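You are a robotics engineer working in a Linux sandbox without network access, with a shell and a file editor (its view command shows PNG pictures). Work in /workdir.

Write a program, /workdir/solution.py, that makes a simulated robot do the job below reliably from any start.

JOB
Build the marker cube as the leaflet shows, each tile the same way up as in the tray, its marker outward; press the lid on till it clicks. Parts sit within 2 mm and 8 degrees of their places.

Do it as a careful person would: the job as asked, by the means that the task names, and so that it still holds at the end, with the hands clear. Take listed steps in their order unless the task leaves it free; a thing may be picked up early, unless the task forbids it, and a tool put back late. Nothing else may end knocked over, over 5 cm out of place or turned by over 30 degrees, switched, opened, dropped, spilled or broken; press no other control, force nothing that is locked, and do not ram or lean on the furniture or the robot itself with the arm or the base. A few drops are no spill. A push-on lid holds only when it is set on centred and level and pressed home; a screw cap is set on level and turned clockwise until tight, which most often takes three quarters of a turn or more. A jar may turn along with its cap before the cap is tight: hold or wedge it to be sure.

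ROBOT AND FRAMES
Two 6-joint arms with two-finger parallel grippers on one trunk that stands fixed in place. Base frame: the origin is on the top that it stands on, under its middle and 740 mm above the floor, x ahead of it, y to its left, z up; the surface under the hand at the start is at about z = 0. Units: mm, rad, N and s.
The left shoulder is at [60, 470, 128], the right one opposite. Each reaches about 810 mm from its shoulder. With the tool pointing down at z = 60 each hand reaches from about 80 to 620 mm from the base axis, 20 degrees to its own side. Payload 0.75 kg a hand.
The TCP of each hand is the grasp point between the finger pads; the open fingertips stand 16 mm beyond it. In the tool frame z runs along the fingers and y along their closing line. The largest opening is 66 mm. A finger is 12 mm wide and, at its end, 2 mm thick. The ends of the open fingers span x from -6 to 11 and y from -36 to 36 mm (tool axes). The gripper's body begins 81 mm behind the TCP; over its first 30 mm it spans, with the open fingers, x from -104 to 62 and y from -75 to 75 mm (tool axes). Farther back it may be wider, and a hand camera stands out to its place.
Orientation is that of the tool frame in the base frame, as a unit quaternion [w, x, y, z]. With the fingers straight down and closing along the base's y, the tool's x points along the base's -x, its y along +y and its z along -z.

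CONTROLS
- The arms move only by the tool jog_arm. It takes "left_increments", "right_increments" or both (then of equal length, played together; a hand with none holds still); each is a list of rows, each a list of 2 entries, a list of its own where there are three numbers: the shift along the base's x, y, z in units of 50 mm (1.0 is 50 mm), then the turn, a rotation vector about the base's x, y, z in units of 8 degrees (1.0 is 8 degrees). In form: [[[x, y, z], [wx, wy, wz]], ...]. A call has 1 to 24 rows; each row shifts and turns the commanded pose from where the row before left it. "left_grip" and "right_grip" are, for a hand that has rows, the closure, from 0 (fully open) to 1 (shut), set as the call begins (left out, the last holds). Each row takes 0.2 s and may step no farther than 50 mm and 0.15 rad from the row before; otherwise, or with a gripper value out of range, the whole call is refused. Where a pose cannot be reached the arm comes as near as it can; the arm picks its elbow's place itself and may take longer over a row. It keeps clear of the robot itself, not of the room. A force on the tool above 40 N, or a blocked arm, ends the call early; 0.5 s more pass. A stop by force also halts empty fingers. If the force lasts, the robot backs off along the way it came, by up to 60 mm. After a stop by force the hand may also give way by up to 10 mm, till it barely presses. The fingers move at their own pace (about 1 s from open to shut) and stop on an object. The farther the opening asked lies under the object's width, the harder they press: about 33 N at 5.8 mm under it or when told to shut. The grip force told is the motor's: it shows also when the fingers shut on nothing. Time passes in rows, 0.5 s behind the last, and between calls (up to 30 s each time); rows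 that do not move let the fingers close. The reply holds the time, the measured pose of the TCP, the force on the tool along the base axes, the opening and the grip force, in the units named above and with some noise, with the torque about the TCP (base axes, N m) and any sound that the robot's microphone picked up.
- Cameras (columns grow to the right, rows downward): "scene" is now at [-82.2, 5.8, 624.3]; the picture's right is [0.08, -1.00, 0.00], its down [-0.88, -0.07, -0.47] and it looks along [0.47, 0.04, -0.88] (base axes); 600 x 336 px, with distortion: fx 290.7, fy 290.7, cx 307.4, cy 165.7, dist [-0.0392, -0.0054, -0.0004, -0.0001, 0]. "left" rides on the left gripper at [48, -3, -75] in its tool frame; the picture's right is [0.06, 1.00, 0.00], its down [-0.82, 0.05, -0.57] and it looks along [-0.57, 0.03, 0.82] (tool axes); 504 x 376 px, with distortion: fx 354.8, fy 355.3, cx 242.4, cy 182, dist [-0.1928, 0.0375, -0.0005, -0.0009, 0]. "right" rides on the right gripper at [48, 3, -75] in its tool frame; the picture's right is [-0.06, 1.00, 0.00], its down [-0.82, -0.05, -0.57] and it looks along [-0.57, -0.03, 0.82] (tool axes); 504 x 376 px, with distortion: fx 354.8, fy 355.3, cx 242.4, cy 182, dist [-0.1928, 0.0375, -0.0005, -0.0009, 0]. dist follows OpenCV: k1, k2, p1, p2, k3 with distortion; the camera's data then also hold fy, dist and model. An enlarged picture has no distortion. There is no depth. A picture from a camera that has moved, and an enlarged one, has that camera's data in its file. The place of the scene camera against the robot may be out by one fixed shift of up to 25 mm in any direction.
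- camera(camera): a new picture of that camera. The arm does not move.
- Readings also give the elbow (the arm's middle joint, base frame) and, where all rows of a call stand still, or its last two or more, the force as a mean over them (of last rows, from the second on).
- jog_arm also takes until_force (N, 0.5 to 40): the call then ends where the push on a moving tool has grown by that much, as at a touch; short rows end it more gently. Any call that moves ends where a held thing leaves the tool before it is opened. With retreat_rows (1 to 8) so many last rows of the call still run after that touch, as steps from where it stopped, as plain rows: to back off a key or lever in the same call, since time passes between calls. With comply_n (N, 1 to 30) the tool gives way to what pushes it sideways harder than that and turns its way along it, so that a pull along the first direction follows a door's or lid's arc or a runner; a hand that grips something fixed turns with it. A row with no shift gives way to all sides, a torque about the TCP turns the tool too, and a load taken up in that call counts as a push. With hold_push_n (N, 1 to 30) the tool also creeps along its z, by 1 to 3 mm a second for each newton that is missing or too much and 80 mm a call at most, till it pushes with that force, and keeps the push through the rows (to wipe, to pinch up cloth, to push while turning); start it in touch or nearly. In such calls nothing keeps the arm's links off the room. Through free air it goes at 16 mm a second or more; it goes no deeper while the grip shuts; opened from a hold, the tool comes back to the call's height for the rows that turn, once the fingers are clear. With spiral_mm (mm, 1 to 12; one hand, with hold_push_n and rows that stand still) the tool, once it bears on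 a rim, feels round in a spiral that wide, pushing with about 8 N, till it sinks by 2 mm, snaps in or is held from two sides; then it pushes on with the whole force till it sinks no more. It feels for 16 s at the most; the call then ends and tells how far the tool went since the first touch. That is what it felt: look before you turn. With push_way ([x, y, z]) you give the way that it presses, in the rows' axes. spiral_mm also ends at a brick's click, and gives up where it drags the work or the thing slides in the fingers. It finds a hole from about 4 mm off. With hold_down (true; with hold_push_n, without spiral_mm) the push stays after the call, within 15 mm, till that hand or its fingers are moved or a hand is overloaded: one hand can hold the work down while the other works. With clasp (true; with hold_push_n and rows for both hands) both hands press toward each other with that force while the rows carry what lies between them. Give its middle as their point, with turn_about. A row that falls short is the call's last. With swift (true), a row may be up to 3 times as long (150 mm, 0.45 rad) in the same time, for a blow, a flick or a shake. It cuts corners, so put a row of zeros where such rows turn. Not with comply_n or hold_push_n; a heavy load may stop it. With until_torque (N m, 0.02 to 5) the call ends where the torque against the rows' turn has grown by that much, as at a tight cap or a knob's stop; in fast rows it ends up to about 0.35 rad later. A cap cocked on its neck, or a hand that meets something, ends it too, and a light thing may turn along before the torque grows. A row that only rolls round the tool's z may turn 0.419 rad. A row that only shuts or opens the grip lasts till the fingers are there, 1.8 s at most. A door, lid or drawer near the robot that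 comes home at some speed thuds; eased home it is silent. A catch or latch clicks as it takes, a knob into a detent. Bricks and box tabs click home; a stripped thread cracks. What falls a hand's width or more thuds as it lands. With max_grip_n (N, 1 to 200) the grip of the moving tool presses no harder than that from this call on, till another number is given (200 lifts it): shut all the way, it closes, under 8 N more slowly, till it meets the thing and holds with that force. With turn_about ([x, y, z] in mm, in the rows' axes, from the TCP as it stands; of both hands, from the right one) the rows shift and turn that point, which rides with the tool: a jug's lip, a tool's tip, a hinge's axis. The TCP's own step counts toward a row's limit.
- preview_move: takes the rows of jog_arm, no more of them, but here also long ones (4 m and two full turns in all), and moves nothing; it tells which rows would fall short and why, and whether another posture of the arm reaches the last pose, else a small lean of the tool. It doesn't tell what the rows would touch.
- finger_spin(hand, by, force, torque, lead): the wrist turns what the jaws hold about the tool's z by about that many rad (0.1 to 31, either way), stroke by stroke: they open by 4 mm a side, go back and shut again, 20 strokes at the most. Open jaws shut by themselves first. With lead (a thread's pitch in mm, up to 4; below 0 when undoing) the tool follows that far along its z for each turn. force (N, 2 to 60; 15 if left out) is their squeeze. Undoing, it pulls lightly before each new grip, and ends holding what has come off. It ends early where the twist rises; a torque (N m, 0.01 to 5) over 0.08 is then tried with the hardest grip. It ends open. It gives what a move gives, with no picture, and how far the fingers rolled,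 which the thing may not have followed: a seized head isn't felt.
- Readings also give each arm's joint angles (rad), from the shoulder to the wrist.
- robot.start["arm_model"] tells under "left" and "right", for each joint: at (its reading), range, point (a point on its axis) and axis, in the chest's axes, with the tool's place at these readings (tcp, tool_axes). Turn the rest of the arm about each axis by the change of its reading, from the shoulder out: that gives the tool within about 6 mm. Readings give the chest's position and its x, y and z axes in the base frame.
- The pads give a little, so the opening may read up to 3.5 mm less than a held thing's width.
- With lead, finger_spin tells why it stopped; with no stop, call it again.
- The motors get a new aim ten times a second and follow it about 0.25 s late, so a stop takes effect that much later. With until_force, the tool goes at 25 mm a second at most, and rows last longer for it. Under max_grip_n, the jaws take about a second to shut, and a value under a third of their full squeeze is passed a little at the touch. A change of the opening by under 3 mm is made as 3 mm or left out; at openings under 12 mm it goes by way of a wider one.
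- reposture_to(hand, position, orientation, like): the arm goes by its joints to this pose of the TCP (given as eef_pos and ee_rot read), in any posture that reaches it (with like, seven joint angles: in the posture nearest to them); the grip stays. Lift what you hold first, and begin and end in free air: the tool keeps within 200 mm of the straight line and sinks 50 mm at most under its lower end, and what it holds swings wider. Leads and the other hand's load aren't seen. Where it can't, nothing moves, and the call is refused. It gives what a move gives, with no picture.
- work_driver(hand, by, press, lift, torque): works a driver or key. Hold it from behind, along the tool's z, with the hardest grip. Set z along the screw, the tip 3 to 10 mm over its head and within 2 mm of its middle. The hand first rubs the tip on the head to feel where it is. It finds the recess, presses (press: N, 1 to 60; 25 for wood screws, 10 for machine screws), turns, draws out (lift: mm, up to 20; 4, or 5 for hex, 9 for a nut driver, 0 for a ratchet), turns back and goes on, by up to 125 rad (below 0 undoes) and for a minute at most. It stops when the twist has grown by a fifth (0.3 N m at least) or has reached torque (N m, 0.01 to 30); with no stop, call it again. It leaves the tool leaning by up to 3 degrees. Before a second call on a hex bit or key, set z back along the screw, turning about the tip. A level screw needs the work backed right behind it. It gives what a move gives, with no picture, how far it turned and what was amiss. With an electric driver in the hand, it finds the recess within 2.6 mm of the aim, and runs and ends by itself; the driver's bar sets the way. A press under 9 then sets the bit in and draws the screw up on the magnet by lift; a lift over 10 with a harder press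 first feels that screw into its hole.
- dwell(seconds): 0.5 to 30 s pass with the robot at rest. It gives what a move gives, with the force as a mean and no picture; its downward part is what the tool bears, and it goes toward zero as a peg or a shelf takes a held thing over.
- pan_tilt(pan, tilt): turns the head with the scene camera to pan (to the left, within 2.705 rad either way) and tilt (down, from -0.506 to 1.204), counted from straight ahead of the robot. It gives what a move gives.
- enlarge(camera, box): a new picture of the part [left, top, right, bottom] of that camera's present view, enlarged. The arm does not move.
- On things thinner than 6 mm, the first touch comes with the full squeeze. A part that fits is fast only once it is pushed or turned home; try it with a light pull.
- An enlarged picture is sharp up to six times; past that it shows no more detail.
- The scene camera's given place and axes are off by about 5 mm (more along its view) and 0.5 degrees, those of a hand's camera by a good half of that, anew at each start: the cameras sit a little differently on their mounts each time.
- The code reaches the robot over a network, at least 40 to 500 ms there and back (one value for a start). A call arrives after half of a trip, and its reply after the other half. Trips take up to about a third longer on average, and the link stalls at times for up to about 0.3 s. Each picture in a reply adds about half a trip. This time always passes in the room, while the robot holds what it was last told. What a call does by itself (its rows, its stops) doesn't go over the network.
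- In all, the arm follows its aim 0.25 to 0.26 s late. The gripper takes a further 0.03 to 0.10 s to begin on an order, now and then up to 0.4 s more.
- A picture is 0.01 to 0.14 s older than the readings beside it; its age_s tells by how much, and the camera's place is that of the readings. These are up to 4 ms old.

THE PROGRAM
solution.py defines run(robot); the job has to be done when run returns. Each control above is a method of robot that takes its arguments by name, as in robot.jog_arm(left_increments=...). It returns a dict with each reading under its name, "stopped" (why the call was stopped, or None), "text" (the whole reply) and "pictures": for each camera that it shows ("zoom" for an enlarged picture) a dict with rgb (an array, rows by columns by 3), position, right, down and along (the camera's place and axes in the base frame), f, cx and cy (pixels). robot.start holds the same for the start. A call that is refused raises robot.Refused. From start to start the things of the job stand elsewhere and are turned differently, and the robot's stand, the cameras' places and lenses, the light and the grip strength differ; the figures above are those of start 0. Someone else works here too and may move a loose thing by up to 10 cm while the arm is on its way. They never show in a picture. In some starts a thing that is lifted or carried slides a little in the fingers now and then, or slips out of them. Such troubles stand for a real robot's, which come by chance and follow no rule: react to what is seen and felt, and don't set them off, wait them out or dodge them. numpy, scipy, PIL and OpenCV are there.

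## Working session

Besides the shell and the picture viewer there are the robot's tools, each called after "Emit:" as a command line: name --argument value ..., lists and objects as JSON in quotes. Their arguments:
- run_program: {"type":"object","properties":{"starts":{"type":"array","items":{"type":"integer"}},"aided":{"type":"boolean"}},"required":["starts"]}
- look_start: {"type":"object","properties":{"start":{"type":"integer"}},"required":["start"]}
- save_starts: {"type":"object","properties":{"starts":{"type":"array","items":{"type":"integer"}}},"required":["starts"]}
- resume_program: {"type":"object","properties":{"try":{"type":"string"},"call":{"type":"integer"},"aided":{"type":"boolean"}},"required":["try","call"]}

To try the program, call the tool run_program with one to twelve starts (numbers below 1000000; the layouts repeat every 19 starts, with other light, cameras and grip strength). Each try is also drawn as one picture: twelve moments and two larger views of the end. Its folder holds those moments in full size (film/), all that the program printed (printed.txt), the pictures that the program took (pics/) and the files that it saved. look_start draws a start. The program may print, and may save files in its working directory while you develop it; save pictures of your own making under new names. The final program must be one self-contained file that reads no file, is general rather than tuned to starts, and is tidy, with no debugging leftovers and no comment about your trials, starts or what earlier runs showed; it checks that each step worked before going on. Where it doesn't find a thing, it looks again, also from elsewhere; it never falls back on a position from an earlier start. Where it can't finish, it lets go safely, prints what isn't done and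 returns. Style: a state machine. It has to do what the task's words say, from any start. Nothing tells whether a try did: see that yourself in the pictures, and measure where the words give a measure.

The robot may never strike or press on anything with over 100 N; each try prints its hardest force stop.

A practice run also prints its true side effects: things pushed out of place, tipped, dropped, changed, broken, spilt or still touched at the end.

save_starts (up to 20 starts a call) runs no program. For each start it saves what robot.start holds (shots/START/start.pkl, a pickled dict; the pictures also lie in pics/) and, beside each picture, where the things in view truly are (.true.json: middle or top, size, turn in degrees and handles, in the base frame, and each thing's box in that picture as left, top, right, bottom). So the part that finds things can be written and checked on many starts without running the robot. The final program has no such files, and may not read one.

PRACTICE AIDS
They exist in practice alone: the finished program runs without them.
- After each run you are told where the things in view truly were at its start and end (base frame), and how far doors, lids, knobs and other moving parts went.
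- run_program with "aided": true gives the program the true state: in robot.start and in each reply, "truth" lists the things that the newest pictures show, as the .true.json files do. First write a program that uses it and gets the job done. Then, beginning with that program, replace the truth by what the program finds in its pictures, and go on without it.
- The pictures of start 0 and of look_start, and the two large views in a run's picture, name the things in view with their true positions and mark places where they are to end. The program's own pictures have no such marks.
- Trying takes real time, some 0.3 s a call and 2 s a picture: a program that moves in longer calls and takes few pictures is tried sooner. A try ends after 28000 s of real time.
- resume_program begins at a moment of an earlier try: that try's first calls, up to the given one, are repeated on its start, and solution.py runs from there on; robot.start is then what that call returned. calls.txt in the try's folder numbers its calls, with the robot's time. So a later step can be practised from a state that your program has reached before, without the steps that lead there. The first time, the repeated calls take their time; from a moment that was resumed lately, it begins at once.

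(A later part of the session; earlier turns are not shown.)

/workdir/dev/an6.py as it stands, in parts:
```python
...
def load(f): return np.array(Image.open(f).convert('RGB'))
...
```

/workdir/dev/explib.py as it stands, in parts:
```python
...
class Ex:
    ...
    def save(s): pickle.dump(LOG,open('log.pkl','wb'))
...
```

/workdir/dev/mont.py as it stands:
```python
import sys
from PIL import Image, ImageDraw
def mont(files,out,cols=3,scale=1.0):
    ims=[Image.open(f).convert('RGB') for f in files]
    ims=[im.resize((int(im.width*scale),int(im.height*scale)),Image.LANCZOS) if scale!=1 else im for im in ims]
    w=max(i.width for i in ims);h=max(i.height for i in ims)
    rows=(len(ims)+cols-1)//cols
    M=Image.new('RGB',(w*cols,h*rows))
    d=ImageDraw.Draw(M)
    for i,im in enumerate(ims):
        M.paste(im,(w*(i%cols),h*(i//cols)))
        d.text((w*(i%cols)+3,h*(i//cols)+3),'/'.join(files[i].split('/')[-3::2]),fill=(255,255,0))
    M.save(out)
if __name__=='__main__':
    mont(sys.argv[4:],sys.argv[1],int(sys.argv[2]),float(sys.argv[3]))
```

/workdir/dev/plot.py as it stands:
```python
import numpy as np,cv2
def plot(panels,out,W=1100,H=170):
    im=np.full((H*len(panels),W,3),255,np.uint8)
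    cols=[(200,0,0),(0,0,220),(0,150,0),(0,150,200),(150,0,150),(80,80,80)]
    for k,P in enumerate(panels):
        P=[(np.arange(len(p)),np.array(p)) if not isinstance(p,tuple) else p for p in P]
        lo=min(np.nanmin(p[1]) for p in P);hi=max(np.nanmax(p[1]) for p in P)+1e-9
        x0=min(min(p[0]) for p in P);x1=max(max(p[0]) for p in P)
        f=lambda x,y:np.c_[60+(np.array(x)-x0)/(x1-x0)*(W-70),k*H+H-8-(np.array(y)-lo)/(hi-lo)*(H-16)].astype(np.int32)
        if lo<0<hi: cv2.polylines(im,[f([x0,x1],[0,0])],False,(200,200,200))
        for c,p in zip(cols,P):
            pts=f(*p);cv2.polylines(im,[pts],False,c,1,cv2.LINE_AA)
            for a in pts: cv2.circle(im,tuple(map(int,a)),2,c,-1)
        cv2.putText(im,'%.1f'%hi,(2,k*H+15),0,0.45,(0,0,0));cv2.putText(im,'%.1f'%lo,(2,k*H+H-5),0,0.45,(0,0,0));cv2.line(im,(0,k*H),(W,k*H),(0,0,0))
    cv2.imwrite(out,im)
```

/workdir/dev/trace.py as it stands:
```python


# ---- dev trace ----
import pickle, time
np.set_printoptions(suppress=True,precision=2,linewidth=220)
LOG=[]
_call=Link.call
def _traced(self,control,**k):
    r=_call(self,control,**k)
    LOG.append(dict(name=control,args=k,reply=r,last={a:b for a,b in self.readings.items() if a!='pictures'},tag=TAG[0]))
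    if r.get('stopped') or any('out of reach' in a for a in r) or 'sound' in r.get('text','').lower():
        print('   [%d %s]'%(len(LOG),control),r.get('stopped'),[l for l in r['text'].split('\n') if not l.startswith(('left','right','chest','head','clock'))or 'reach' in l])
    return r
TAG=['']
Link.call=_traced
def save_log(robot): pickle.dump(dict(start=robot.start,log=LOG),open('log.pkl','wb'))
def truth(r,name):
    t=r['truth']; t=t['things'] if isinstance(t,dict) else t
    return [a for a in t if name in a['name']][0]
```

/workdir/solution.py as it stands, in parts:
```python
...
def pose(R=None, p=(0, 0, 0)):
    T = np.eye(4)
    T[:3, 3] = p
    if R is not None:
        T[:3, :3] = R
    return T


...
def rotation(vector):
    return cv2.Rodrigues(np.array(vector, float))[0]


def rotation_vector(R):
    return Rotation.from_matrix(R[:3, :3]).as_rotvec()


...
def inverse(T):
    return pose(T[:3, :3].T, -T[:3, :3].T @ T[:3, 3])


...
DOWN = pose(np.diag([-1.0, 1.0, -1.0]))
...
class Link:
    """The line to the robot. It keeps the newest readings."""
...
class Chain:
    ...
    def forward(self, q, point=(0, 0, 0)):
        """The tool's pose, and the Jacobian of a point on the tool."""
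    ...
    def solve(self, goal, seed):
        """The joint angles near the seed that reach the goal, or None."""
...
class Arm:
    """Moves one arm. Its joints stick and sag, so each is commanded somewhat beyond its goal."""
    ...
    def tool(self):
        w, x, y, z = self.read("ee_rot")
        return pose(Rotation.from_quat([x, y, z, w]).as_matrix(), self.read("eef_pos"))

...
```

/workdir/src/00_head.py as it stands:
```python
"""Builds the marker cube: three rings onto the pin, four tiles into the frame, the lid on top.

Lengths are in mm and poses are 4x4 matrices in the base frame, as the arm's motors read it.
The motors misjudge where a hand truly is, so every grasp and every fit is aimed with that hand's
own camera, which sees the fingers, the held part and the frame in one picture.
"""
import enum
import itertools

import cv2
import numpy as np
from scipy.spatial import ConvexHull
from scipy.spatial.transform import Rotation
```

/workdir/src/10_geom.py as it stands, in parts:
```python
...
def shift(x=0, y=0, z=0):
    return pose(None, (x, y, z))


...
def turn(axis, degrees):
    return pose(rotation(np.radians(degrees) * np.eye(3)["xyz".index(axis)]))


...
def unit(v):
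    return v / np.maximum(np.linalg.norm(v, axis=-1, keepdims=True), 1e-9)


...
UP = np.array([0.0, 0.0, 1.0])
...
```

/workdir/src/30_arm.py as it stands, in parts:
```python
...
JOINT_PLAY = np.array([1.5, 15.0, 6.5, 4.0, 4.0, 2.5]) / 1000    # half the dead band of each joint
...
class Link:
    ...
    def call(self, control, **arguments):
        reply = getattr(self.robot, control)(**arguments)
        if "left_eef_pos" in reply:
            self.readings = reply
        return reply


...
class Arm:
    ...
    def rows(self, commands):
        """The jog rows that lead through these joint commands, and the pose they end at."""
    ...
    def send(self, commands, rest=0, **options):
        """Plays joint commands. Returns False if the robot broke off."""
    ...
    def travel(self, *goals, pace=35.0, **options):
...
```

```bash
cd /workdir; cat > dev/an8.py <<'E'
import sys,pickle; sys.path.insert(0,'/workdir'); sys.path.insert(0,'/workdir/dev')
from solution import *
from plot import plot
D=pickle.load(open(sys.argv[1]+'/log.pkl','rb'))
class R: start=D['start']
L=Link(R)
h=sys.argv[2]; a=Arm(L,h); C=a.tool.copy()
print('start',C[:3,3],np.degrees(rotation_vector(C@DOWN)))
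if len(sys.argv)>5: C[:3,:3]=DOWN[:3,:3]
U=[];Q=[];N=[]
for l in D['log']:
    if l['name']!='jog_arm' or h+'_increments' not in l['args']: continue
    for p,w in l['args'][h+'_increments']:
        C=pose(rotation(np.radians(np.array(w)*8))@C[:3,:3],C[:3,3]+np.array(p)*50)
    L.readings=l['reply']; q=a.joints
    if l['reply']['stopped'] or any('out of reach' in k for k in l['reply']): print('rebase',len(U),l['reply']['stopped']); C=a.tool
    U.append(a.chain.solve(C,q));Q.append(q);N.append(len(l['args'][h+'_increments']))
U=np.array(U)*1000;Q=np.array(Q)*1000
i0,i1=int(sys.argv[3]),int(sys.argv[4])
for i in range(i0,i1): print(i,N[i],'dU',(U[i]-U[i-1]).round(1),'dQ',(Q[i]-Q[i-1]).round(1),'U-Q',(U[i]-Q[i]).round(0))
plot([[ (U-Q)[:,j]] for j in range(6)],'dev/a.png',H=150)
E
python dev/an8.py runs/008_start5 right 1 60 d; head -8 runs/008_start4/printed.txt;  head -8 runs/008_start5/printed.txt
```

```text
start [352.  -41.2 219.4] [-0.57  0.46  0.23]
1 13 dU [ 427.5  920.9 -697.2   -3.5 -198.6  -40.3] dQ [ 419.4  888.5 -671.9    1.3 -201.7  -45.2] U-Q [  4.  16.  11.  -5. -20.   2.]
2 2 dU [  4.   -0.1 -15.7  -0.2  10.2   9.6] dQ [ 3.4  2.6 -2.5 -1.2  6.1  1.7] U-Q [  4.  14.  -2.  -4. -16.  10.]
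3 2 dU [ 0.  -0.1 -9.9  0.   5.3  0. ] dQ [  1.8   1.8 -12.3  -1.6   5.1   2.2] U-Q [  3.  12.   0.  -3. -16.   8.]
4 2 dU [-0.  -0.  -0.  -4.9  2.7  0. ] dQ [ 0.1  0.7 -1.4 -0.   0.7 -1.8] U-Q [  2.  11.   2.  -7. -14.  10.]
5 2 dU [ 0.  -0.  -0.  -6.3  4.4  4.4] dQ [ 0.5  0.8 -1.7 -7.3  1.5  5.5] U-Q [  2.  10.   3.  -6. -11.   9.]
6 2 dU [ 0.  -0.  -0.  -0.   3.3  0. ] dQ [-0.3 -0.1  0.9  0.  -0.8 -0.3] U-Q [ 2. 10.  2. -6. -7.  9.]
7 2 dU [ 1.3 -0.  -0.  -0.   4.5  0. ] dQ [ 3.1  1.4 -1.2 -7.7 13.8  4.2] U-Q [  0.   9.   3.   1. -16.   5.]
8 2 dU [ -0.  -25.4   0.1   2.4 -12.7  -0. ] dQ [ -0.4  -0.6   1.3   5.8 -11.2  -1.3] U-Q [  1. -16.   2.  -2. -18.   6.]
9 2 dU [-3.6 -1.8 11.2 -0.   0.1 -0. ] dQ [-0.5 -1.7  9.6 -0.2 -3.4  1.5] U-Q [ -2. -16.   4.  -2. -14.   4.]
10 2 dU [ -0.4  -2.2 -14.6   0.1  -0.2  -3.9] dQ [-0.3 -0.8 -2.1 -0.8  0.2 -0.1] U-Q [ -2. -17.  -9.  -1. -15.   1.]
11 2 dU [ 6.3 -0.  -4.3  0.  -0.   0. ] dQ [ 3.5  0.3 -7.9 -1.6  2.2 -0.2] U-Q [  0. -18.  -5.   1. -17.   1.]
12 2 dU [-4.6  0.1 14.  -0.   0.2 -0. ] dQ [-0.9 -0.8  0.3  2.7 -0.3 -1.4] U-Q [ -3. -17.   9.  -2. -16.   2.]
13 2 dU [-1.9  0.   2.8 -0.   0.  -0. ] dQ [-1.8 -1.6  3.9 -1.  -0.6 -1.7] U-Q [ -3. -15.   8.  -1. -16.   4.]
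14 10 dU [  42.3    2.8   43.     9.5  -15.3 -659.3] dQ [  35.3  -21.    30.9   14.1   -4.1 -660.1] U-Q [  4.   9.  20.  -6. -27.   5.]
15 2 dU [ 4.3 -0.1 -2.6 -8.1 -0.1 10.5] dQ [ 2.6  0.7  1.3 -4.3 -0.7  2.2] U-Q [  5.   8.  16. -10. -27.  13.]
16 2 dU [-0.   0.   1.7 -0.   0.   0. ] dQ [ 0.4  0.1  1.2  0.  -1.3  0.4] U-Q [  5.   8.  16. -10. -25.  13.]
17 2 dU [ 0.  -0.  -0.1  2.5 22.2  0.2] dQ [ 1.6  0.4  3.4  1.1 17.4  9.8] U-Q [  3.   7.  13.  -8. -20.   3.]
18 2 dU [ -0.1 -28.3   0.   -5.2 -17.8  -2.4] dQ [-0.2  0.3 -0.6 -2.7 -8.2 -2.5] U-Q [  3. -21.  13. -11. -30.   3.]
19 2 dU [-0.  -2.6 -0.  -0.9 -5.3 -2.5] dQ [ 0.8 -1.7  2.2  0.1 -9.  -6.5] U-Q [  3. -22.  11. -12. -26.   7.]
20 2 dU [  0.   -0.1 -10.9  -4.   -0.2   7.5] dQ [ 0.5 -0.5 -3.9 -4.2  0.1  8.4] U-Q [  2. -22.   4. -12. -27.   6.]
21 2 dU [-0.   0.1 13.7  0.   0.2 -7.7] dQ [-0.1  0.5 -2.2 -0.   1.7 -5.6] U-Q [  2. -22.  20. -12. -28.   4.]
22 2 dU [-0.   0.   2.7 -0.   0.   0. ] dQ [-0.2 -1.9  7.1 -0.1 -2.4 -0.2] U-Q [  2. -20.  16. -12. -26.   4.]
23 2 dU [-0.   0.   0.   0.  -3.7 -0. ] dQ [-0.1 -0.7  1.1 -0.  -0.4 -1.8] U-Q [  3. -19.  15. -12. -29.   6.]
24 2 dU [-4.   0.   0.   0.  -2.2 -0. ] dQ [-2.7  0.6 -1.6 -0.   1.  -5.5] U-Q [  1. -20.  16. -11. -32.  12.]
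25 2 dU [ 3.5 -0.   0.  -0.  -1.4  3.6] dQ [ 1.2 -0.8  1.6 -4.1 -8.  11.9] U-Q [  4. -19.  15.  -7. -26.   3.]
26 2 dU [ 1.9 -0.  -0.  -0.1 10.5  0.1] dQ [ 1.3 -0.3  4.3 -0.2  4.5 -1.4] U-Q [  4. -19.  10.  -7. -20.   5.]
27 2 dU [ 0.  -0.  -9.1  4.5 -0.1 -0. ] dQ [ 0.4 -0.7  0.1  0.   0.6  0.4] U-Q [  4. -18.   1.  -3. -20.   5.]
28 2 dU [ 0.  -0.  -4.4  0.  -0.  -0. ] dQ [ 0.9 -0.8 -2.2  0.1  0.1  0.9] U-Q [  3. -17.  -1.  -3. -20.   4.]
29 2 dU [-2.6  0.   0.   0.1 -9.9 -0.1] dQ [-1.  -0.8 -3.2  4.4 -0.2 -1.7] U-Q [  1. -17.   2.  -7. -30.   5.]
30 2 dU [-0.   0.1 15.2 -6.9 -4.2 -0. ] dQ [-0.9 -1.1  2.1 -5.6 -9.6  0. ] U-Q [  2. -15.  15.  -9. -25.   5.]
31 2 dU [-0.  -8.7  7.  10.8  0.  -0.1] dQ [ 0.1  0.9  3.   7.1  0.5 -1.1] U-Q [  2. -25.  19.  -5. -25.   6.]
32 2 dU [ -0.   -0.   -0.1 -10.4  11.2   0.1] dQ [-2.8 -1.3  2.7  1.3  5.7 -0.2] U-Q [  5. -24.  16. -17. -20.   7.]
33 2 dU [ 2.1  0.   0.   0.  -9.2 -0.1] dQ [ 1.1 -0.4  0.2 -5.7  0.  -0.7] U-Q [  6. -23.  16. -11. -29.   7.]
34 2 dU [ 4.1 -0.   0.  -0.  -2.2  1.3] dQ [ 2.8 -0.3  0.8  0.  -0.5  0. ] U-Q [  7. -23.  15. -11. -31.   9.]
35 2 dU [ 1.2 -0.   0.  -0.  -1.6  3.6] dQ [ 3.6 -1.6  1.5 -1.4 -1.4 -0.6] U-Q [  5. -21.  14.  -9. -31.  13.]
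36 2 dU [-3.3 -0.   0.1 -0.  -2.   5.2] dQ [-0.  -0.1 -0.5  0.   0.6  4.4] U-Q [  1. -21.  15.  -9. -34.  14.]
37 2 dU [-1.5  0.   0.   0.  -2.7 -0. ] dQ [ -1.4  -0.6   4.4   1.6 -13.6   1.1] U-Q [  1. -21.  10. -11. -23.  12.]
38 2 dU [-0.  -6.3 -0.1 -6.8  9.2  0.1] dQ [-0.7  0.1 -1.1 -5.9  9.4  5.8] U-Q [  2. -27.  11. -12. -23.   7.]
39 2 dU [-0.   0.  -8.4 12.6 -0.  -6.5] dQ [ 0.7 -0.8 -2.7  8.6  3.7 -3.5] U-Q [  1. -26.   5.  -8. -27.   4.]
40 2 dU [  0.   30.4  -0.1 -10.7  -5.6  -1.9] dQ [-0.6 -0.9  0.  -7.1 -3.5 -3.9] U-Q [  2.   5.   5. -12. -29.   6.]
41 2 dU [ 0.   2.5 13.4 11.3  0.1 -0. ] dQ [-0.7  1.1  4.4 10.  -1.1 -0.7] U-Q [  3.   6.  14. -10. -28.   6.]
42 11 dU [-13.9  29.7 -48.2 -13.8  11.9 883. ] dQ [ -8.4  13.5 -35.7 -24.2   0.9 884.5] U-Q [ -3.  23.   2.   0. -17.   5.]
43 2 dU [ -0.2   9.7 -22.5   0.4   7.6 -12.7] dQ [-0.4 11.6 -9.4  1.7  4.8 -8.9] U-Q [ -3.  21. -11.  -1. -14.   1.]
44 2 dU [-5.1  0.1 19.   4.3  0.2 -0. ] dQ [-1.4  1.2  5.4 -0.3 -0.3  0.7] U-Q [ -6.  20.   2.   3. -13.   0.]
45 2 dU [ -6.8  -0.1 -16.2   7.6  -4.   -2. ] dQ [-8.   1.6 -3.6  7.2  0.4 -1. ] U-Q [ -5.  18. -10.   4. -18.  -1.]
46 2 dU [-0.  -0.  -2.9  8.5  5.2 -5.4] dQ [-1.6  2.6 -7.8 11.7  3.4 -3.5] U-Q [ -4.  15.  -5.   1. -16.  -3.]
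47 2 dU [ 3.2 -0.  -0.   0.   5.8 -0. ] dQ [ 0.1  0.3 -0.8 -0.   0.5  0.1] U-Q [ -0.  15.  -4.   1. -11.  -3.]
48 2 dU [ 2.7 -0.  -0.   0.   7.  -0. ] dQ [ 0.4  1.2 -1.6  0.4  4.8 -3.6] U-Q [ 2. 14. -3.  0. -8.  1.]
49 2 dU [ 2.2  0.  -0.  -0.1  2.7  4.9] dQ [ 1.1  0.8 -1.3  1.1  3.1 -1. ] U-Q [ 3. 13. -2. -1. -9.  7.]
50 2 dU [ 0.   0.  -0.  -0.   1.6  3.7] dQ [ 0.2 -0.1  0.1 -0.  -0.1  0.2] U-Q [ 3. 13. -2. -1. -7. 10.]
51 2 dU [ 0.   0.   8.8  0.   0.1 -0. ] dQ [ 1.  -1.1  3.7 -0.4  3.6  1.1] U-Q [  2.  14.   3.  -1. -11.   9.]
52 2 dU [  2.4   8.8 -21.4  -0.1  -0.2   6.3] dQ [ 3.5  2.3 -2.1 -1.8 -1.  11.7] U-Q [  1.  21. -16.   1. -10.   4.]
53 2 dU [-3.4  1.1 -4.9  0.1 -0.1 -8.1] dQ [ -0.    6.9 -15.1   1.5   4.5  -0.3] U-Q [ -3.  15.  -6.  -0. -14.  -4.]
54 2 dU [ -0.   -0.   -0.  -11.3  12.2  -4.6] dQ [-0.2  1.2 -1.6 -6.7  6.4 -9.2] U-Q [-2. 14. -4. -5. -9.  1.]
55 2 dU [ 0.   0.  -0.  10.2  0.   8.1] dQ [ 0.9  0.5 -1.4 -0.3  7.2  6.8] U-Q [ -3.  13.  -3.   6. -16.   2.]
56 2 dU [ 0.   0.   0.   2.7 -6.   0. ] dQ [-0.8  1.5 -2.7  6.  -2.9  2.4] U-Q [ -2.  12.  -0.   2. -19.  -1.]
57 2 dU [-0.  -0.   0.  -8.7 -0.  -6.1] dQ [-0.  -1.   2.   0.7 -2.8 -8.1] U-Q [ -2.  13.  -2.  -7. -16.   1.]
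58 2 dU [-2.2  0.  -0.  -0.   0.   0. ] dQ [-3.3  1.  -1.7 -0.   0.6 -3.3] U-Q [ -1.  12.  -1.  -7. -17.   5.]
59 2 dU [ 4.1  0.   5.6 -0.1  0.1  5.2] dQ [ 0.8  0.4 -0.3 -4.5  0.3 -0.5] U-Q [  2.  11.   5.  -2. -17.  10.]
True
True
left 0 0 8 4.9/12.0 4.6/13.3 4.7/11.7 6.6/11.6 3.8/9.2 2.1/6.5 0.9/4.4 0.9/0.0 0.3/-0.3 [  8. -33.  26. -14. -48.   8.]
left 0 1 8 2.1/-0.6 1.1/-1.8 1.7/-2.0 1.9/-1.3 1.7/0.0 1.2/0.0 0.6/-0.3 0.7/-0.3 0.6/-0.3 [  8. -33.  36. -14. -47.   8.]
left 0 2 6 0.8/-0.3 0.8/-0.3 0.6/-0.4 1.6/-0.4 0.7/-0.3 0.8/-0.1 0.3/-0.2 [  7. -33.  36. -15. -49.   8.]
left 1 0 8 1.2/0.7 1.1/1.5 1.2/1.2 0.8/-0.9 1.6/-1.0 0.2/-1.4 0.4/-1.6 0.5/-1.7 0.5/0.8 [  1. -26.  35. -14. -54.   8.]
left 1 1 8 0.4/-0.2 1.0/-0.2 0.6/-0.1 0.6/0.1 0.3/0.3 1.4/0.2 1.1/0.8 1.1/1.2 2.2/1.2 [  2. -26.  30. -14. -46.   9.]
left 1 2 8 1.6/-0.2 0.6/-0.2 1.2/-0.4 1.2/-0.4 1.2/1.3 2.3/-2.0 1.3/-0.6 1.0/0.2 1.1/0.8 [  5. -26.  34. -13. -49.  11.]
True
True
left 0 0 8 4.9/9.3 4.9/9.6 3.9/8.0 3.4/7.5 0.8/3.6 0.9/2.3 0.8/-1.8 1.8/-1.7 1.5/-1.3 [  6. -23.   0. -15. -20.  10.]
left 0 1 7 1.2/0.6 0.8/0.2 0.8/-0.1 1.2/-0.4 1.3/-0.7 0.6/-0.6 0.5/-0.4 0.3/0.0 [  5. -21.   5. -16. -21.   7.]
left 0 2 8 1.2/0.0 1.6/2.3 0.8/-0.1 0.9/-1.8 1.9/-1.2 1.8/-0.9 0.9/0.3 1.3/0.6 0.5/0.7 [  4. -28.  12. -15. -23.   8.]
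left 1 0 8 2.4/3.6 0.8/-1.0 1.2/-2.8 1.4/-0.9 0.7/-0.5 1.1/1.0 0.9/0.6 0.8/-0.5 0.7/1.7 [  3. -25.  10. -15. -20.   8.]
left 1 1 8 2.2/1.5 2.1/0.4 1.0/-0.8 1.5/-1.0 3.2/1.3 2.0/0.8 4.2/-3.3 1.0/0.2 0.9/2.3 [  7. -25.  18. -14. -34.   8.]
left 1 2 8 1.9/-2.4 2.0/-2.5 1.5/-0.6 0.5/1.7 2.1/1.5 1.0/-0.5 0.5/-1.1 0.6/0.3 0.9/1.1 [  4. -22.  11. -14. -26.   8.]
```

View /workdir/dev/a.png

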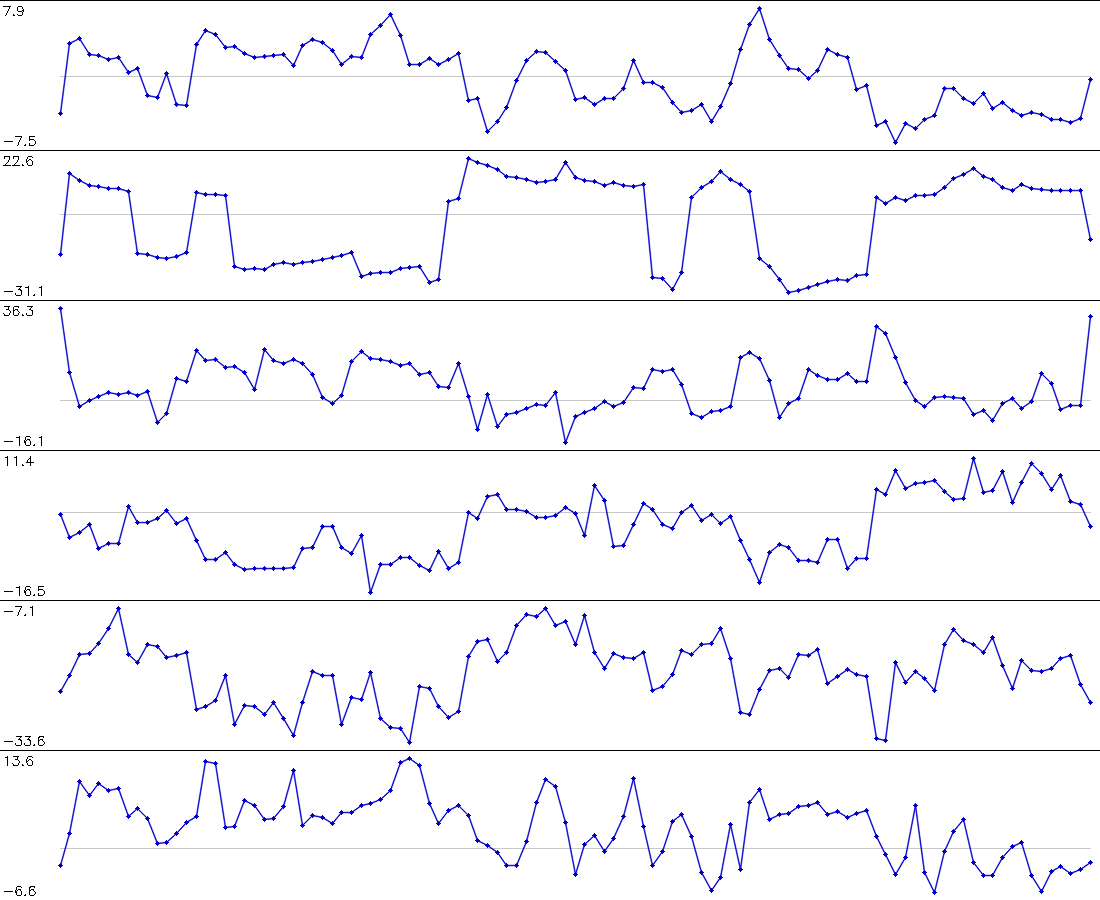

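```bash
cd /workdir; cat > dev/an9.py <<'E'
import sys,pickle; sys.path.insert(0,'/workdir'); sys.path.insert(0,'/workdir/dev')
from solution import *
for run_ in sys.argv[1:]:
  D=pickle.load(open(run_+'/log.pkl','rb'))
  class R: start=D['start']
  for h in('left','right'):
    L=Link(R)
    a=Arm(L,h); C=a.tool.copy(); C0=C.copy()
    A=[];B=[];qp=a.joints
    for l in D['log']:
        if l['name']!='jog_arm' or h+'_increments' not in l['args']: continue
        for p,w in l['args'][h+'_increments']:
            C=pose(rotation(np.radians(np.array(w)*8))@C[:3,:3],C[:3,3]+np.array(p)*50)
        L.readings=l['reply']; q=a.joints; u=a.chain.solve(C,q); Ji=np.linalg.inv(a.chain.forward(q)[1])
        for j in range(6):
            if abs(q[j]-qp[j])>0.004:
                row=np.zeros(18); row[:3]=-Ji[j,3:]@C[:3,:3]; row[3:6]=-Ji[j,:3]; row[6+j]=1; row[12+j]=np.sign(q[j]-qp[j])
                A.append(row);B.append(u[j]-q[j])
        qp=q
    A=np.array(A);B=np.array(B)
    W=np.diag([1e-3]*3+[1e-4]*3+[0.3,0.1,0.1,0.3,0.3,0.3]+[1e-3]*6)
    x=np.linalg.lstsq(np.vstack([A,W]),np.r_[B,np.zeros(18)],rcond=None)[0]
    print(run_,h,'toDOWN',rotation_vector(inverse(C0)@DOWN)*1000,'dR',x[:3]*1000,'dp',x[3:6],'bias',x[6:12]*1000,'play',x[12:]*1000,'res',np.std(A@x-B)*1000, 'F0',D['start'][h+'_wrist_force'])
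E
python dev/an9.py runs/008_start4 runs/008_start5; python - <<'E'
import pickle
D=pickle.load(open('/workdir/runs/008_start5/log.pkl','rb'))
print(D['start']['text'][:900]); print(D['log'][0]['reply']['text'])
E
```

```text
runs/008_start4 left toDOWN [12. -8.  0.] dR [ 17.94 -12.75  14.06] dp [-4.67 -0.98  7.06] bias [  9.16 -14.74  -6.12   0.24  -2.73  -3.01] play [ 3.25 15.18  4.95  1.39  1.21  1.53] res 5.125469519431935 F0 [-1.0, 0.3, -1.1]
runs/008_start4 right toDOWN [-8. -6.  0.] dR [-15.78 -12.09   1.64] dp [-2.75 -0.1   3.56] bias [  4.   -13.46   3.15   0.73 -10.54   5.08] play [1.51 8.72 5.8  0.4  1.83 0.62] res 5.121268750800201 F0 [-0.1, 0.2, 0.0]
runs/008_start5 left toDOWN [ 6. -8.  0.] dR [ 10.59 -13.38  -1.36] dp [-2.03  0.6   7.39] bias [  1.97 -17.79 -12.44   0.     7.33   4.  ] play [ 1.69 12.29  3.29  0.58  0.08  1.38] res 5.210152925696403 F0 [-0.9, 0.3, 0.5]
runs/008_start5 right toDOWN [-10.  -8.   4.] dR [-20.05 -13.94   2.81] dp [ 0.07  0.62 17.1 ] bias [ -0.66  -7.3  -28.43  -0.23  19.12   0.31] play [2.34 8.98 5.81 1.1  2.54 0.92] res 4.483090701915599 F0 [1.2, -0.7, 0.5]
clock: 0.0
left_eef_pos: [318.3, 271.9, 294.2]
left_ee_rot: [-0.004, 0.0, 1.0, 0.003]
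left_wrist_force: [-0.9, 0.3, 0.5]
left_moment: [0.04, 0.01, -0.04]
left_gripper_width: 66.0
left_gripper_force: 0.0
left_joint angles: [0.654, -0.086, 0.0, 1.447, 0.0, 1.789, 0.653]
left_elbow: [87.2, 449.0, 432.0]
right_eef_pos: [352.0, -41.2, 219.4]
right_ee_rot: [-0.004, -0.002, 1.0, -0.005]
right_wrist_force: [1.2, -0.7, 0.5]
right_moment: [-0.04, 0.01, 0.0]
right_gripper_width: 66.0
right_gripper_force: 0.0
right_joint angles: [0.972, 0.696, 0.0, 0.538, 0.002, 1.922, 0.97]
right_elbow: [194.1, -273.0, 320.1]
chest position: [-0.1, 0.1, 128.0]
chest axes: [[1.0, 0.0004, 0.0], [-0.0004, 1.0, 0.0], [0.0, 0.0, 1.0]]
head pan, tilt: [0.093, 1.197]
clock: 3.5
left_eef_pos: [200.2, 298.4, 232.0]
left_ee_rot: [-0.001, 0.001, 1.0, -0.004]
left_wrist_force: [6.3, -10.0, 5.9]
left_moment: [-0.32, -0.19, 0.06]
left_gripper_width: 66.0
left_gripper_force: 0.0
left_joint angles: [0.88, -0.459, 0.0, 2.002, 0.007, 1.593, 0.878]
left_elbow: [8.9, 530.9, 423.0]
right_eef_pos: [351.9, -41.3, 219.4]
right_ee_rot: [-0.004, -0.001, 1.0, -0.005]
right_wrist_force: [-0.4, -2.0, -0.8]
right_moment: [0.05, 0.05, 0.04]
right_gripper_width: 66.0
right_gripper_force: 0.1
right_joint angles: [0.972, 0.696, 0.0, 0.538, 0.002, 1.922, 0.97]
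right_elbow: [194.1, -273.0, 320.1]
left joints allow a turn about the tool's z of: [3.84, -2.094]
chest position: [-0.1, 0.1, 128.0]
chest axes: [[1.0, 0.0, 0.0], [0.0, 1.0, 0.0], [0.0, 0.0, 1.0]]
head pan, tilt: [0.093, 1.197]
```

```bash
cd /workdir; cat > dev/e6.py <<'E'

def run(robot):
    try:
        L=Link(robot); A={h:Arm(L,h) for h in('left','right')}
        for h,s in(('left',1),('right',-1)):
            a=A[h]
            a.travel(shift(200,s*170,230)@DOWN,shift(200,s*300,230)@DOWN)
            G=shift(200,s*300,230)@DOWN
            r=L.call('reposture_to',hand=h,position=list(G[:3,3]),orientation=[0,0,1,0])
            print(r['text'])
            a.commanded_pose=G; a.command=a.chain.solve(G,a.joints); a.bias*=0
        L.call('pan_tilt',pan=0,tilt=1.2)
        L.call('camera',camera='scene'); L.call('enlarge',camera='scene',box=[150,70,450,238])
        for h,s in(('left',1),('right',-1)):
            a=A[h]
            for y in (-150,60,-60,0):
                G=shift(200,s*(200+y/2),180+y/3)@turn('z',s*y)@DOWN; a.travel(G); print(h,y,'bias',a.bias*1000,'err',G[:3,3]-a.tool[:3,3])
            a.travel(shift(180,s*100,130)@DOWN)
        def both(seq,tag,rest=1):
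            TAG[0]=tag; k={}; P={}
            for h,a in A.items():
                cm=[a.command+np.array(d)/1000 for d in seq]
                rows,a.commanded_pose=a.rows(cm); a.command=cm[-1]; k[h+'_increments']=rows+[[[0,0,0],[0,0,0]]]*rest; P[h]=a.tool[:3,3]
            L.call('jog_arm',**k)
            out=[]
            for h,a in A.items():
                d=a.tool[:3,3]-P[h]; J=a.chain.forward(a.joints)[1]; t=unit(J[:3,0]); r=np.cross(t,UP); r*=np.sign(r@(P[h]-a.chain.points[0]))
                out.append('%5.1f %5.1f %5.1f'%(d@t,d@r,d[2]))
            print(tag,' | '.join(out))
        both([-np.array([0,15,6.5,4,4,2.5])*0],'rest',3)
        for a in A.values(): a.send([a.command-JOINT_PLAY*a.heading],rest=2)
        E6=np.eye(6)
        for s in [1]*12+[-1]*14+[1]*3: both([E6[0]*s],'q1 %+d'%s)
        for s in [2]*10+[-2]*14+[6]: both([E6[2]*s],'q3 %+d'%s)
        for j,amps in((0,(4,6,8,10,14)),(2,(10,14,18,22,26))):
            for m in amps:
                for s in(1,1,-1,-1): both([E6[j]*s*m,E6[j]*0],'pulse q%d %+d'%(j+1,s*m))
        for k in range(6): both([E6[0]*20+E6[2]*40]*2+[E6[0]*10+E6[2]*20,E6[0]*0],'repeat')
        for k in range(6): both([(E6[0]*10+E6[2]*20)*x for x in(1,1,-.8,-.8,.6,.6,-.45,-.45,.3,.3,-.15,-.15,0)],'dither')
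    finally: save_log(robot)
E
cat src/00_head.py src/10_geom.py src/30_arm.py dev/trace.py dev/e6.py > solution.py
```

```text
(no output)
```

Emit:
run_program --starts '[6]'

```text
start 6: the program ran to its end; ended at 216 s after 128 calls; force stops 0; side effects: none; picture: runs/009_start6/film.png
truly, at the start (base frame, mm): cube frame middle [182.0, -6.0, 25.0], turned -86.0 degrees; brass ballast middle [110.0, 25.0, 7.0], turned 11.0 degrees; rubber damper middle [93.0, 232.0, 9.0], turned -90.0 degrees; motion sensor middle [185.0, 232.0, 9.0], turned -90.0 degrees; red marker tile middle [188.0, -151.0, 26.0], turned -87.0 degrees; green marker tile middle [102.0, -239.0, 26.0], turned -87.0 degrees; yellow marker tile middle [192.0, -235.0, 26.0], turned -87.0 degrees; orange marker tile middle [98.0, -155.0, 26.0], turned -87.0 degrees; cube lid middle [164.0, 152.0, 11.0], turned -56.0 degrees; marker cube leaflet middle [399.0, 50.0, 133.0], turned -97.0 degrees; cube core tray middle [145.0, 190.0, 6.0], turned -90.0 degrees; marker tile tray middle [145.0, -195.0, 7.0], turned -87.0 degrees
truly, at the end (base frame, mm): cube frame middle [182.0, -6.0, 25.0], turned -86.0 degrees; brass ballast middle [110.0, 25.0, 7.0], turned 11.0 degrees; rubber damper middle [93.0, 232.0, 9.0], turned -90.0 degrees; motion sensor middle [185.0, 232.0, 9.0], turned -90.0 degrees; red marker tile middle [188.0, -151.0, 26.0], turned -87.0 degrees; green marker tile middle [102.0, -239.0, 26.0], turned -87.0 degrees; yellow marker tile middle [192.0, -235.0, 26.0], turned -87.0 degrees; orange marker tile middle [98.0, -155.0, 26.0], turned -87.0 degrees; cube lid middle [164.0, 152.0, 11.0], turned -56.0 degrees; cube core tray middle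 [145.0, 190.0, 6.0], turned -90.0 degrees; marker tile tray middle [145.0, -195.0, 7.0], turned -87.0 degrees; marker cube leaflet middle [399.0, 50.0, 133.0], turned -97.0 degrees
 -0.1   0.0 |   0.1  -0.1  -0.1
pulse q1 -4  -0.7   0.0   0.0 |  -0.0  -0.1   0.0
pulse q1 -4  -0.4   0.3   0.3 |  -0.1  -0.1   0.0
pulse q1 +6   1.5  -0.4  -0.2 |   0.5  -0.1  -0.1
pulse q1 +6   0.4  -0.0   0.1 |   0.0   0.0  -0.1
pulse q1 -6  -1.2   0.2   0.0 |  -0.9  -0.2   0.0
pulse q1 -6  -0.5   0.1   0.0 |   0.0   0.0   0.0
pulse q1 +8   1.0   0.1   0.3 |   1.5   0.1  -0.1
pulse q1 +8   0.5   0.0   0.1 |   0.0   0.0   0.0
pulse q1 -8  -2.0   0.1   0.0 |  -2.2  -0.0   0.1
pulse q1 -8  -0.3  -0.0   0.1 |   0.1  -0.1   0.0
pulse q1 +10   2.3  -0.1   0.1 |   2.5   0.2   0.0
pulse q1 +10  -0.2  -0.0   0.0 |  -0.0  -0.1  -0.1
pulse q1 -10  -1.6  -0.0  -0.2 |  -2.5  -0.1  -0.2
pulse q1 -10   0.1  -0.0   0.0 |   0.1  -0.0   0.1
pulse q1 +14   0.9   0.0   0.3 |   2.5  -0.1   0.0
pulse q1 +14  -0.2   0.1   0.1 |  -0.8   0.1   0.3
pulse q1 -14  -1.4  -0.1  -0.1 |  -1.6  -0.0  -0.1
pulse q1 -14  -0.1   0.0   0.1 |  -0.3  -0.1   0.0
pulse q3 +10   0.3  -0.6  -0.8 |   0.8  -1.0  -1.2
pulse q3 +10   0.1   0.2  -0.1 |   0.1   0.5   0.1
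pulse q3 -10   0.1   0.8   0.2 |   0.0   1.0   1.2
pulse q3 -10   1.2  -0.2   0.2 |  -0.1   0.0   0.0
pulse q3 +14  -0.3  -0.6  -0.3 |  -0.4  -1.0  -1.0
pulse q3 +14   0.3  -0.7  -0.7 |  -0.1  -0.4   0.2
pulse q3 -14   0.2   1.2   1.2 |   0.4   1.9   1.5
pulse q3 -14  -0.3   0.5   0.7 |  -0.0  -0.1   0.1
pulse q3 +18  -0.0  -2.4  -2.4 |   0.2  -2.0  -2.5
pulse q3 +18   0.0   0.4   0.2 |   0.3   0.0   0.0
pulse q3 -18  -0.0   2.1   1.8 |   0.3   2.5   2.8
pulse q3 -18  -0.3   0.5   0.8 |  -0.1  -0.8  -0.6
pulse q3 +22   0.5  -1.8  -2.3 |  -0.2  -2.3  -2.4
pulse q3 +22   0.0  -1.6  -1.7 |   0.4  -0.5  -0.5
pulse q3 -22  -0.2   2.8   2.7 |  -0.3   2.4   2.0
pulse q3 -22  -0.2   0.8   1.1 |   0.1   0.5   0.5
pulse q3 +26   0.0  -4.4  -4.5 |  -0.1  -3.0  -3.1
pulse q3 +26  -0.6   0.4   1.3 |   0.1  -0.3   0.0
pulse q3 -26   0.0   4.6   4.9 |  -0.2   3.9   3.8
pulse q3 -26   0.2  -0.2  -0.3 |   0.3  -0.8  -0.9
repeat   2.4  -5.5  -6.0 |   1.3  -2.3  -2.0
repeat  -1.2   0.1   0.2 |  -0.0  -0.4  -0.1
repeat   0.8  -0.2  -0.5 |  -0.3  -0.2  -0.6
repeat  -0.7  -0.3  -0.4 |  -0.5   1.3   1.7
repeat  -0.7   1.7   1.9 |  -0.2   0.3   0.1
repeat   1.4  -0.0   0.6 |   1.1  -0.9  -0.7
dither  -1.5   3.3   1.9 |  -2.6   1.4   0.6
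dither   0.7  -1.1   0.0 |   1.1   1.0   1.3
dither   0.0  -0.2   0.3 |  -0.6  -1.7  -1.7
dither   0.2  -0.2  -0.1 |   0.7   0.7   0.3
dither  -1.0   0.7   0.6 |   0.0  -0.3  -0.1
dither   0.5  -1.2  -1.6 |  -0.2   0.3   0.4
```

```bash
cd /workdir; d=$(ls -d runs/*_start6|tail -1); grep -v '^\(left_\|right_\|chest\|head\|clock\)' $d/printed.txt; grep -A3 clock $d/printed.txt | head; grep right_e $d/printed.txt
```

```text
left -150 bias [  0.55 -10.    -2.96   0.    -2.29   0.12] err [ 0.3 -2.3  7.8]
left 60 bias [  1.74 -12.89   1.14   0.    -4.69   3.85] err [-1.4  0.5 -0.7]
left -60 bias [  1.59 -18.15  -0.5    0.    -2.5    4.1 ] err [-0.8 -0.1  3.7]
left 0 bias [  0.68 -20.11   2.73   0.    -3.81   3.67] err [ 0.7  1.6 -0.6]
right -150 bias [-0.46 -9.87 -3.39  0.   -0.89 -1.62] err [0.1 2.1 7.7]
right 60 bias [  3.81 -10.46  -2.84   0.     0.36   5.18] err [-2.4  0.6  0. ]
right -60 bias [  2.76 -13.99  -2.75   0.     0.05   0.67] err [-0.5  0.1  1.9]
right 0 bias [  2.57 -14.45  -0.44   0.    -2.9    3.26] err [ 0.7 -0.4 -0.9]
rest   0.0   0.1   0.0 |   0.1   0.5   0.2
q1 +1  -0.0  -0.1  -0.1 |  -0.1   0.0   0.0
q1 +1   0.6   0.1  -0.1 |   0.1   0.1   0.1
q1 +1   0.1  -0.3  -0.3 |   0.1   0.1   0.2
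q1 +1   0.4  -0.0  -0.1 |   0.8  -0.1   0.2
q1 +1   0.0  -0.2  -0.2 |   0.0   0.1   0.1
q1 +1   0.4  -0.2  -0.1 |   1.0  -0.1   0.1
q1 +1   0.4  -0.1   0.0 |   1.0   0.1   0.1
q1 +1   0.8  -0.1  -0.2 |   0.1  -0.0   0.0
q1 +1   0.7  -0.4   0.0 |   0.0   0.0   0.0
q1 +1   0.0  -0.2  -0.1 |   1.3  -0.3  -0.2
q1 +1   0.8   0.1   0.0 |   0.1  -0.0   0.0
q1 +1   0.5  -0.1   0.1 |   0.1  -0.0  -0.1
q1 -1   0.1  -0.1  -0.1 |   0.1  -0.0   0.0
q1 -1   0.0  -0.2   0.0 |  -0.0  -0.1   0.0
q1 -1  -0.0  -0.1   0.0 |   0.0   0.0   0.0
q1 -1  -0.4  -0.1  -0.3 |   0.0   0.0   0.0
q1 -1  -0.1  -0.1   0.0 |  -0.0  -0.1   0.1
q1 -1  -0.3   0.1   0.1 |  -0.1   0.0   0.1
q1 -1  -0.4  -0.2   0.0 |  -0.1   0.0   0.0
q1 -1  -0.9   0.3   0.3 |  -0.1   0.0   0.0
q1 -1  -0.0  -0.1   0.0 |  -0.9   0.1  -0.1
q1 -1  -1.1  -0.1   0.3 |  -0.0  -0.1  -0.1
q1 -1   0.0   0.1   0.1 |  -0.1   0.0   0.0
q1 -1  -0.1   0.0   0.2 |  -1.4   0.0   0.1
q1 -1  -0.4   0.0  -0.1 |  -0.2   0.1   0.0
q1 -1  -0.8  -0.1   0.1 |  -0.1  -0.1   0.0
q1 +1  -0.1  -0.1   0.0 |  -0.1   0.0   0.0
q1 +1  -0.0  -0.1  -0.1 |   0.0   0.0   0.0
q1 +1   0.0   0.0  -0.1 |  -0.0  -0.1   0.0
q3 +2   0.8  -0.8   0.1 |   0.0   0.0  -0.1
q3 +2  -0.2  -0.0   0.1 |  -0.0  -0.1  -0.1
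q3 +2   0.0   0.0   0.0 |   0.1  -0.7  -1.1
q3 +2  -0.2  -0.0  -0.1 |   0.2  -0.8  -1.3
q3 +2  -0.5  -0.5  -0.3 |  -0.1  -0.2  -0.1
q3 +2   0.2  -0.4  -0.7 |  -0.3  -0.9  -0.8
q3 +2  -0.1  -0.5  -1.1 |   0.0  -0.2  -0.2
q3 +2   0.1  -1.4   0.0 |  -0.5  -1.0  -0.7
q3 +2   0.0   0.1  -0.1 |   0.0   0.0   0.0
q3 +2   0.0   0.4  -0.3 |   0.1  -0.1  -0.1
q3 -2  -0.1  -0.5   0.0 |  -0.0  -0.1  -0.1
q3 -2  -0.0  -0.1  -0.1 |   0.0   0.0   0.0
q3 -2   0.1  -0.0   0.0 |   0.3  -0.5   0.3
q3 -2   0.0   0.0   0.0 |   0.0   0.4   0.1
q3 -2  -0.1   0.1   0.1 |   0.0   0.1   0.1
q3 -2   0.0   0.0   0.3 |  -0.3   0.4   0.6
q3 -2   0.2   0.3   0.1 |  -0.0   0.2   0.3
q3 -2   0.1   0.3   0.3 |   0.3   0.3   0.2
q3 -2  -0.1   1.0   1.4 |  -0.1   1.3   1.0
q3 -2  -0.0   0.2   0.2 |  -0.1   0.3   0.3
q3 -2   0.2   0.8   0.8 |  -0.0   0.2   0.2
q3 -2  -0.0   0.3   0.3 |   0.1   1.0   1.2
q3 -2  -0.5   1.1   0.4 |   0.1   0.2   0.2
q3 -2  -0.0   0.3   0.4 |  -0.2   0.9   1.5
q3 +6  -0.2   0.1   0.2 |  -0.0   0.2   0.0
pulse q1 +4  -0.0  -0.1  -0.1 |   0.6  -0.1  -0.4
pulse q1 +4   0.5  -0.1   0.0 |   0.1  -0.1  -0.1
pulse q1 -4  -0.7   0.0   0.0 |  -0.0  -0.1   0.0
pulse q1 -4  -0.4   0.3   0.3 |  -0.1  -0.1   0.0
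pulse q1 +6   1.5  -0.4  -0.2 |   0.5  -0.1  -0.1
pulse q1 +6   0.4  -0.0   0.1 |   0.0   0.0  -0.1
pulse q1 -6  -1.2   0.2   0.0 |  -0.9  -0.2   0.0
pulse q1 -6  -0.5   0.1   0.0 |   0.0   0.0   0.0
pulse q1 +8   1.0   0.1   0.3 |   1.5   0.1  -0.1
pulse q1 +8   0.5   0.0   0.1 |   0.0   0.0   0.0
pulse q1 -8  -2.0   0.1   0.0 |  -2.2  -0.0   0.1
pulse q1 -8  -0.3  -0.0   0.1 |   0.1  -0.1   0.0
pulse q1 +10   2.3  -0.1   0.1 |   2.5   0.2   0.0
pulse q1 +10  -0.2  -0.0   0.0 |  -0.0  -0.1  -0.1
pulse q1 -10  -1.6  -0.0  -0.2 |  -2.5  -0.1  -0.2
pulse q1 -10   0.1  -0.0   0.0 |   0.1  -0.0   0.1
pulse q1 +14   0.9   0.0   0.3 |   2.5  -0.1   0.0
pulse q1 +14  -0.2   0.1   0.1 |  -0.8   0.1   0.3
pulse q1 -14  -1.4  -0.1  -0.1 |  -1.6  -0.0  -0.1
pulse q1 -14  -0.1   0.0   0.1 |  -0.3  -0.1   0.0
pulse q3 +10   0.3  -0.6  -0.8 |   0.8  -1.0  -1.2
pulse q3 +10   0.1   0.2  -0.1 |   0.1   0.5   0.1
pulse q3 -10   0.1   0.8   0.2 |   0.0   1.0   1.2
pulse q3 -10   1.2  -0.2   0.2 |  -0.1   0.0   0.0
pulse q3 +14  -0.3  -0.6  -0.3 |  -0.4  -1.0  -1.0
pulse q3 +14   0.3  -0.7  -0.7 |  -0.1  -0.4   0.2
pulse q3 -14   0.2   1.2   1.2 |   0.4   1.9   1.5
pulse q3 -14  -0.3   0.5   0.7 |  -0.0  -0.1   0.1
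pulse q3 +18  -0.0  -2.4  -2.4 |   0.2  -2.0  -2.5
pulse q3 +18   0.0   0.4   0.2 |   0.3   0.0   0.0
pulse q3 -18  -0.0   2.1   1.8 |   0.3   2.5   2.8
pulse q3 -18  -0.3   0.5   0.8 |  -0.1  -0.8  -0.6
pulse q3 +22   0.5  -1.8  -2.3 |  -0.2  -2.3  -2.4
pulse q3 +22   0.0  -1.6  -1.7 |   0.4  -0.5  -0.5
pulse q3 -22  -0.2   2.8   2.7 |  -0.3   2.4   2.0
pulse q3 -22  -0.2   0.8   1.1 |   0.1   0.5   0.5
pulse q3 +26   0.0  -4.4  -4.5 |  -0.1  -3.0  -3.1
pulse q3 +26  -0.6   0.4   1.3 |   0.1  -0.3   0.0
pulse q3 -26   0.0   4.6   4.9 |  -0.2   3.9   3.8
pulse q3 -26   0.2  -0.2  -0.3 |   0.3  -0.8  -0.9
repeat   2.4  -5.5  -6.0 |   1.3  -2.3  -2.0
repeat  -1.2   0.1   0.2 |  -0.0  -0.4  -0.1
repeat   0.8  -0.2  -0.5 |  -0.3  -0.2  -0.6
repeat  -0.7  -0.3  -0.4 |  -0.5   1.3   1.7
repeat  -0.7   1.7   1.9 |  -0.2   0.3   0.1
repeat   1.4  -0.0   0.6 |   1.1  -0.9  -0.7
dither  -1.5   3.3   1.9 |  -2.6   1.4   0.6
dither   0.7  -1.1   0.0 |   1.1   1.0   1.3
dither   0.0  -0.2   0.3 |  -0.6  -1.7  -1.7
dither   0.2  -0.2  -0.1 |   0.7   0.7   0.3
dither  -1.0   0.7   0.6 |   0.0  -0.3  -0.1
dither   0.5  -1.2  -1.6 |  -0.2   0.3   0.4
clock: 4.3
left_eef_pos: [199.8, 300.2, 231.2]
left_ee_rot: [-0.001, 0.002, 1.0, -0.003]
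left_wrist_force: [0.5, -0.6, 7.3]
--
clock: 8.9
left_eef_pos: [199.6, 300.4, 230.0]
left_ee_rot: [-0.002, 0.002, 1.0, -0.001]
left_wrist_force: [0.2, 0.2, 3.5]
right_eef_pos: [369.4, -195.0, 220.8]
right_ee_rot: [-0.005, -0.001, 1.0, -0.003]
right_elbow: [147.1, -393.1, 411.0]
right_eef_pos: [199.3, -300.5, 230.5]
right_ee_rot: [-0.002, 0.001, 1.0, 0.001]
right_elbow: [9.0, -532.1, 422.9]
```

```bash
cd /workdir
python - <<'E'
from PIL import Image
P='/workdir/runs/006_start3/pics/'
ims=[Image.open(P+'019_zoom.png').crop((120,40,380,235)).resize((780,585),Image.BICUBIC),Image.open(P+'022_zoom.png').crop((120,30,400,300)).resize((607,585),Image.BICUBIC),Image.open(P+'016_zoom.png').crop((40,30,400,300)).resize((780,585),Image.BICUBIC),Image.open(P+'012_zoom.png').crop((80,90,280,280)).resize((615,585),Image.BICUBIC)]
M=Image.new('RGB',(1400,1170))
for i,im in enumerate(ims): M.paste(im,(780*(i%2),585*(i//2)))
M.save('/workdir/dev/a.png')
E
python dev/mont.py dev/b.png 2 1.3 runs/008_start4/pics/*zoom.png runs/008_start5/pics/*zoom.png runs/009_start6/pics/*zoom.png runs/009_start6/pics/*[1-9]_scene.png
```

```text
(no output)
```

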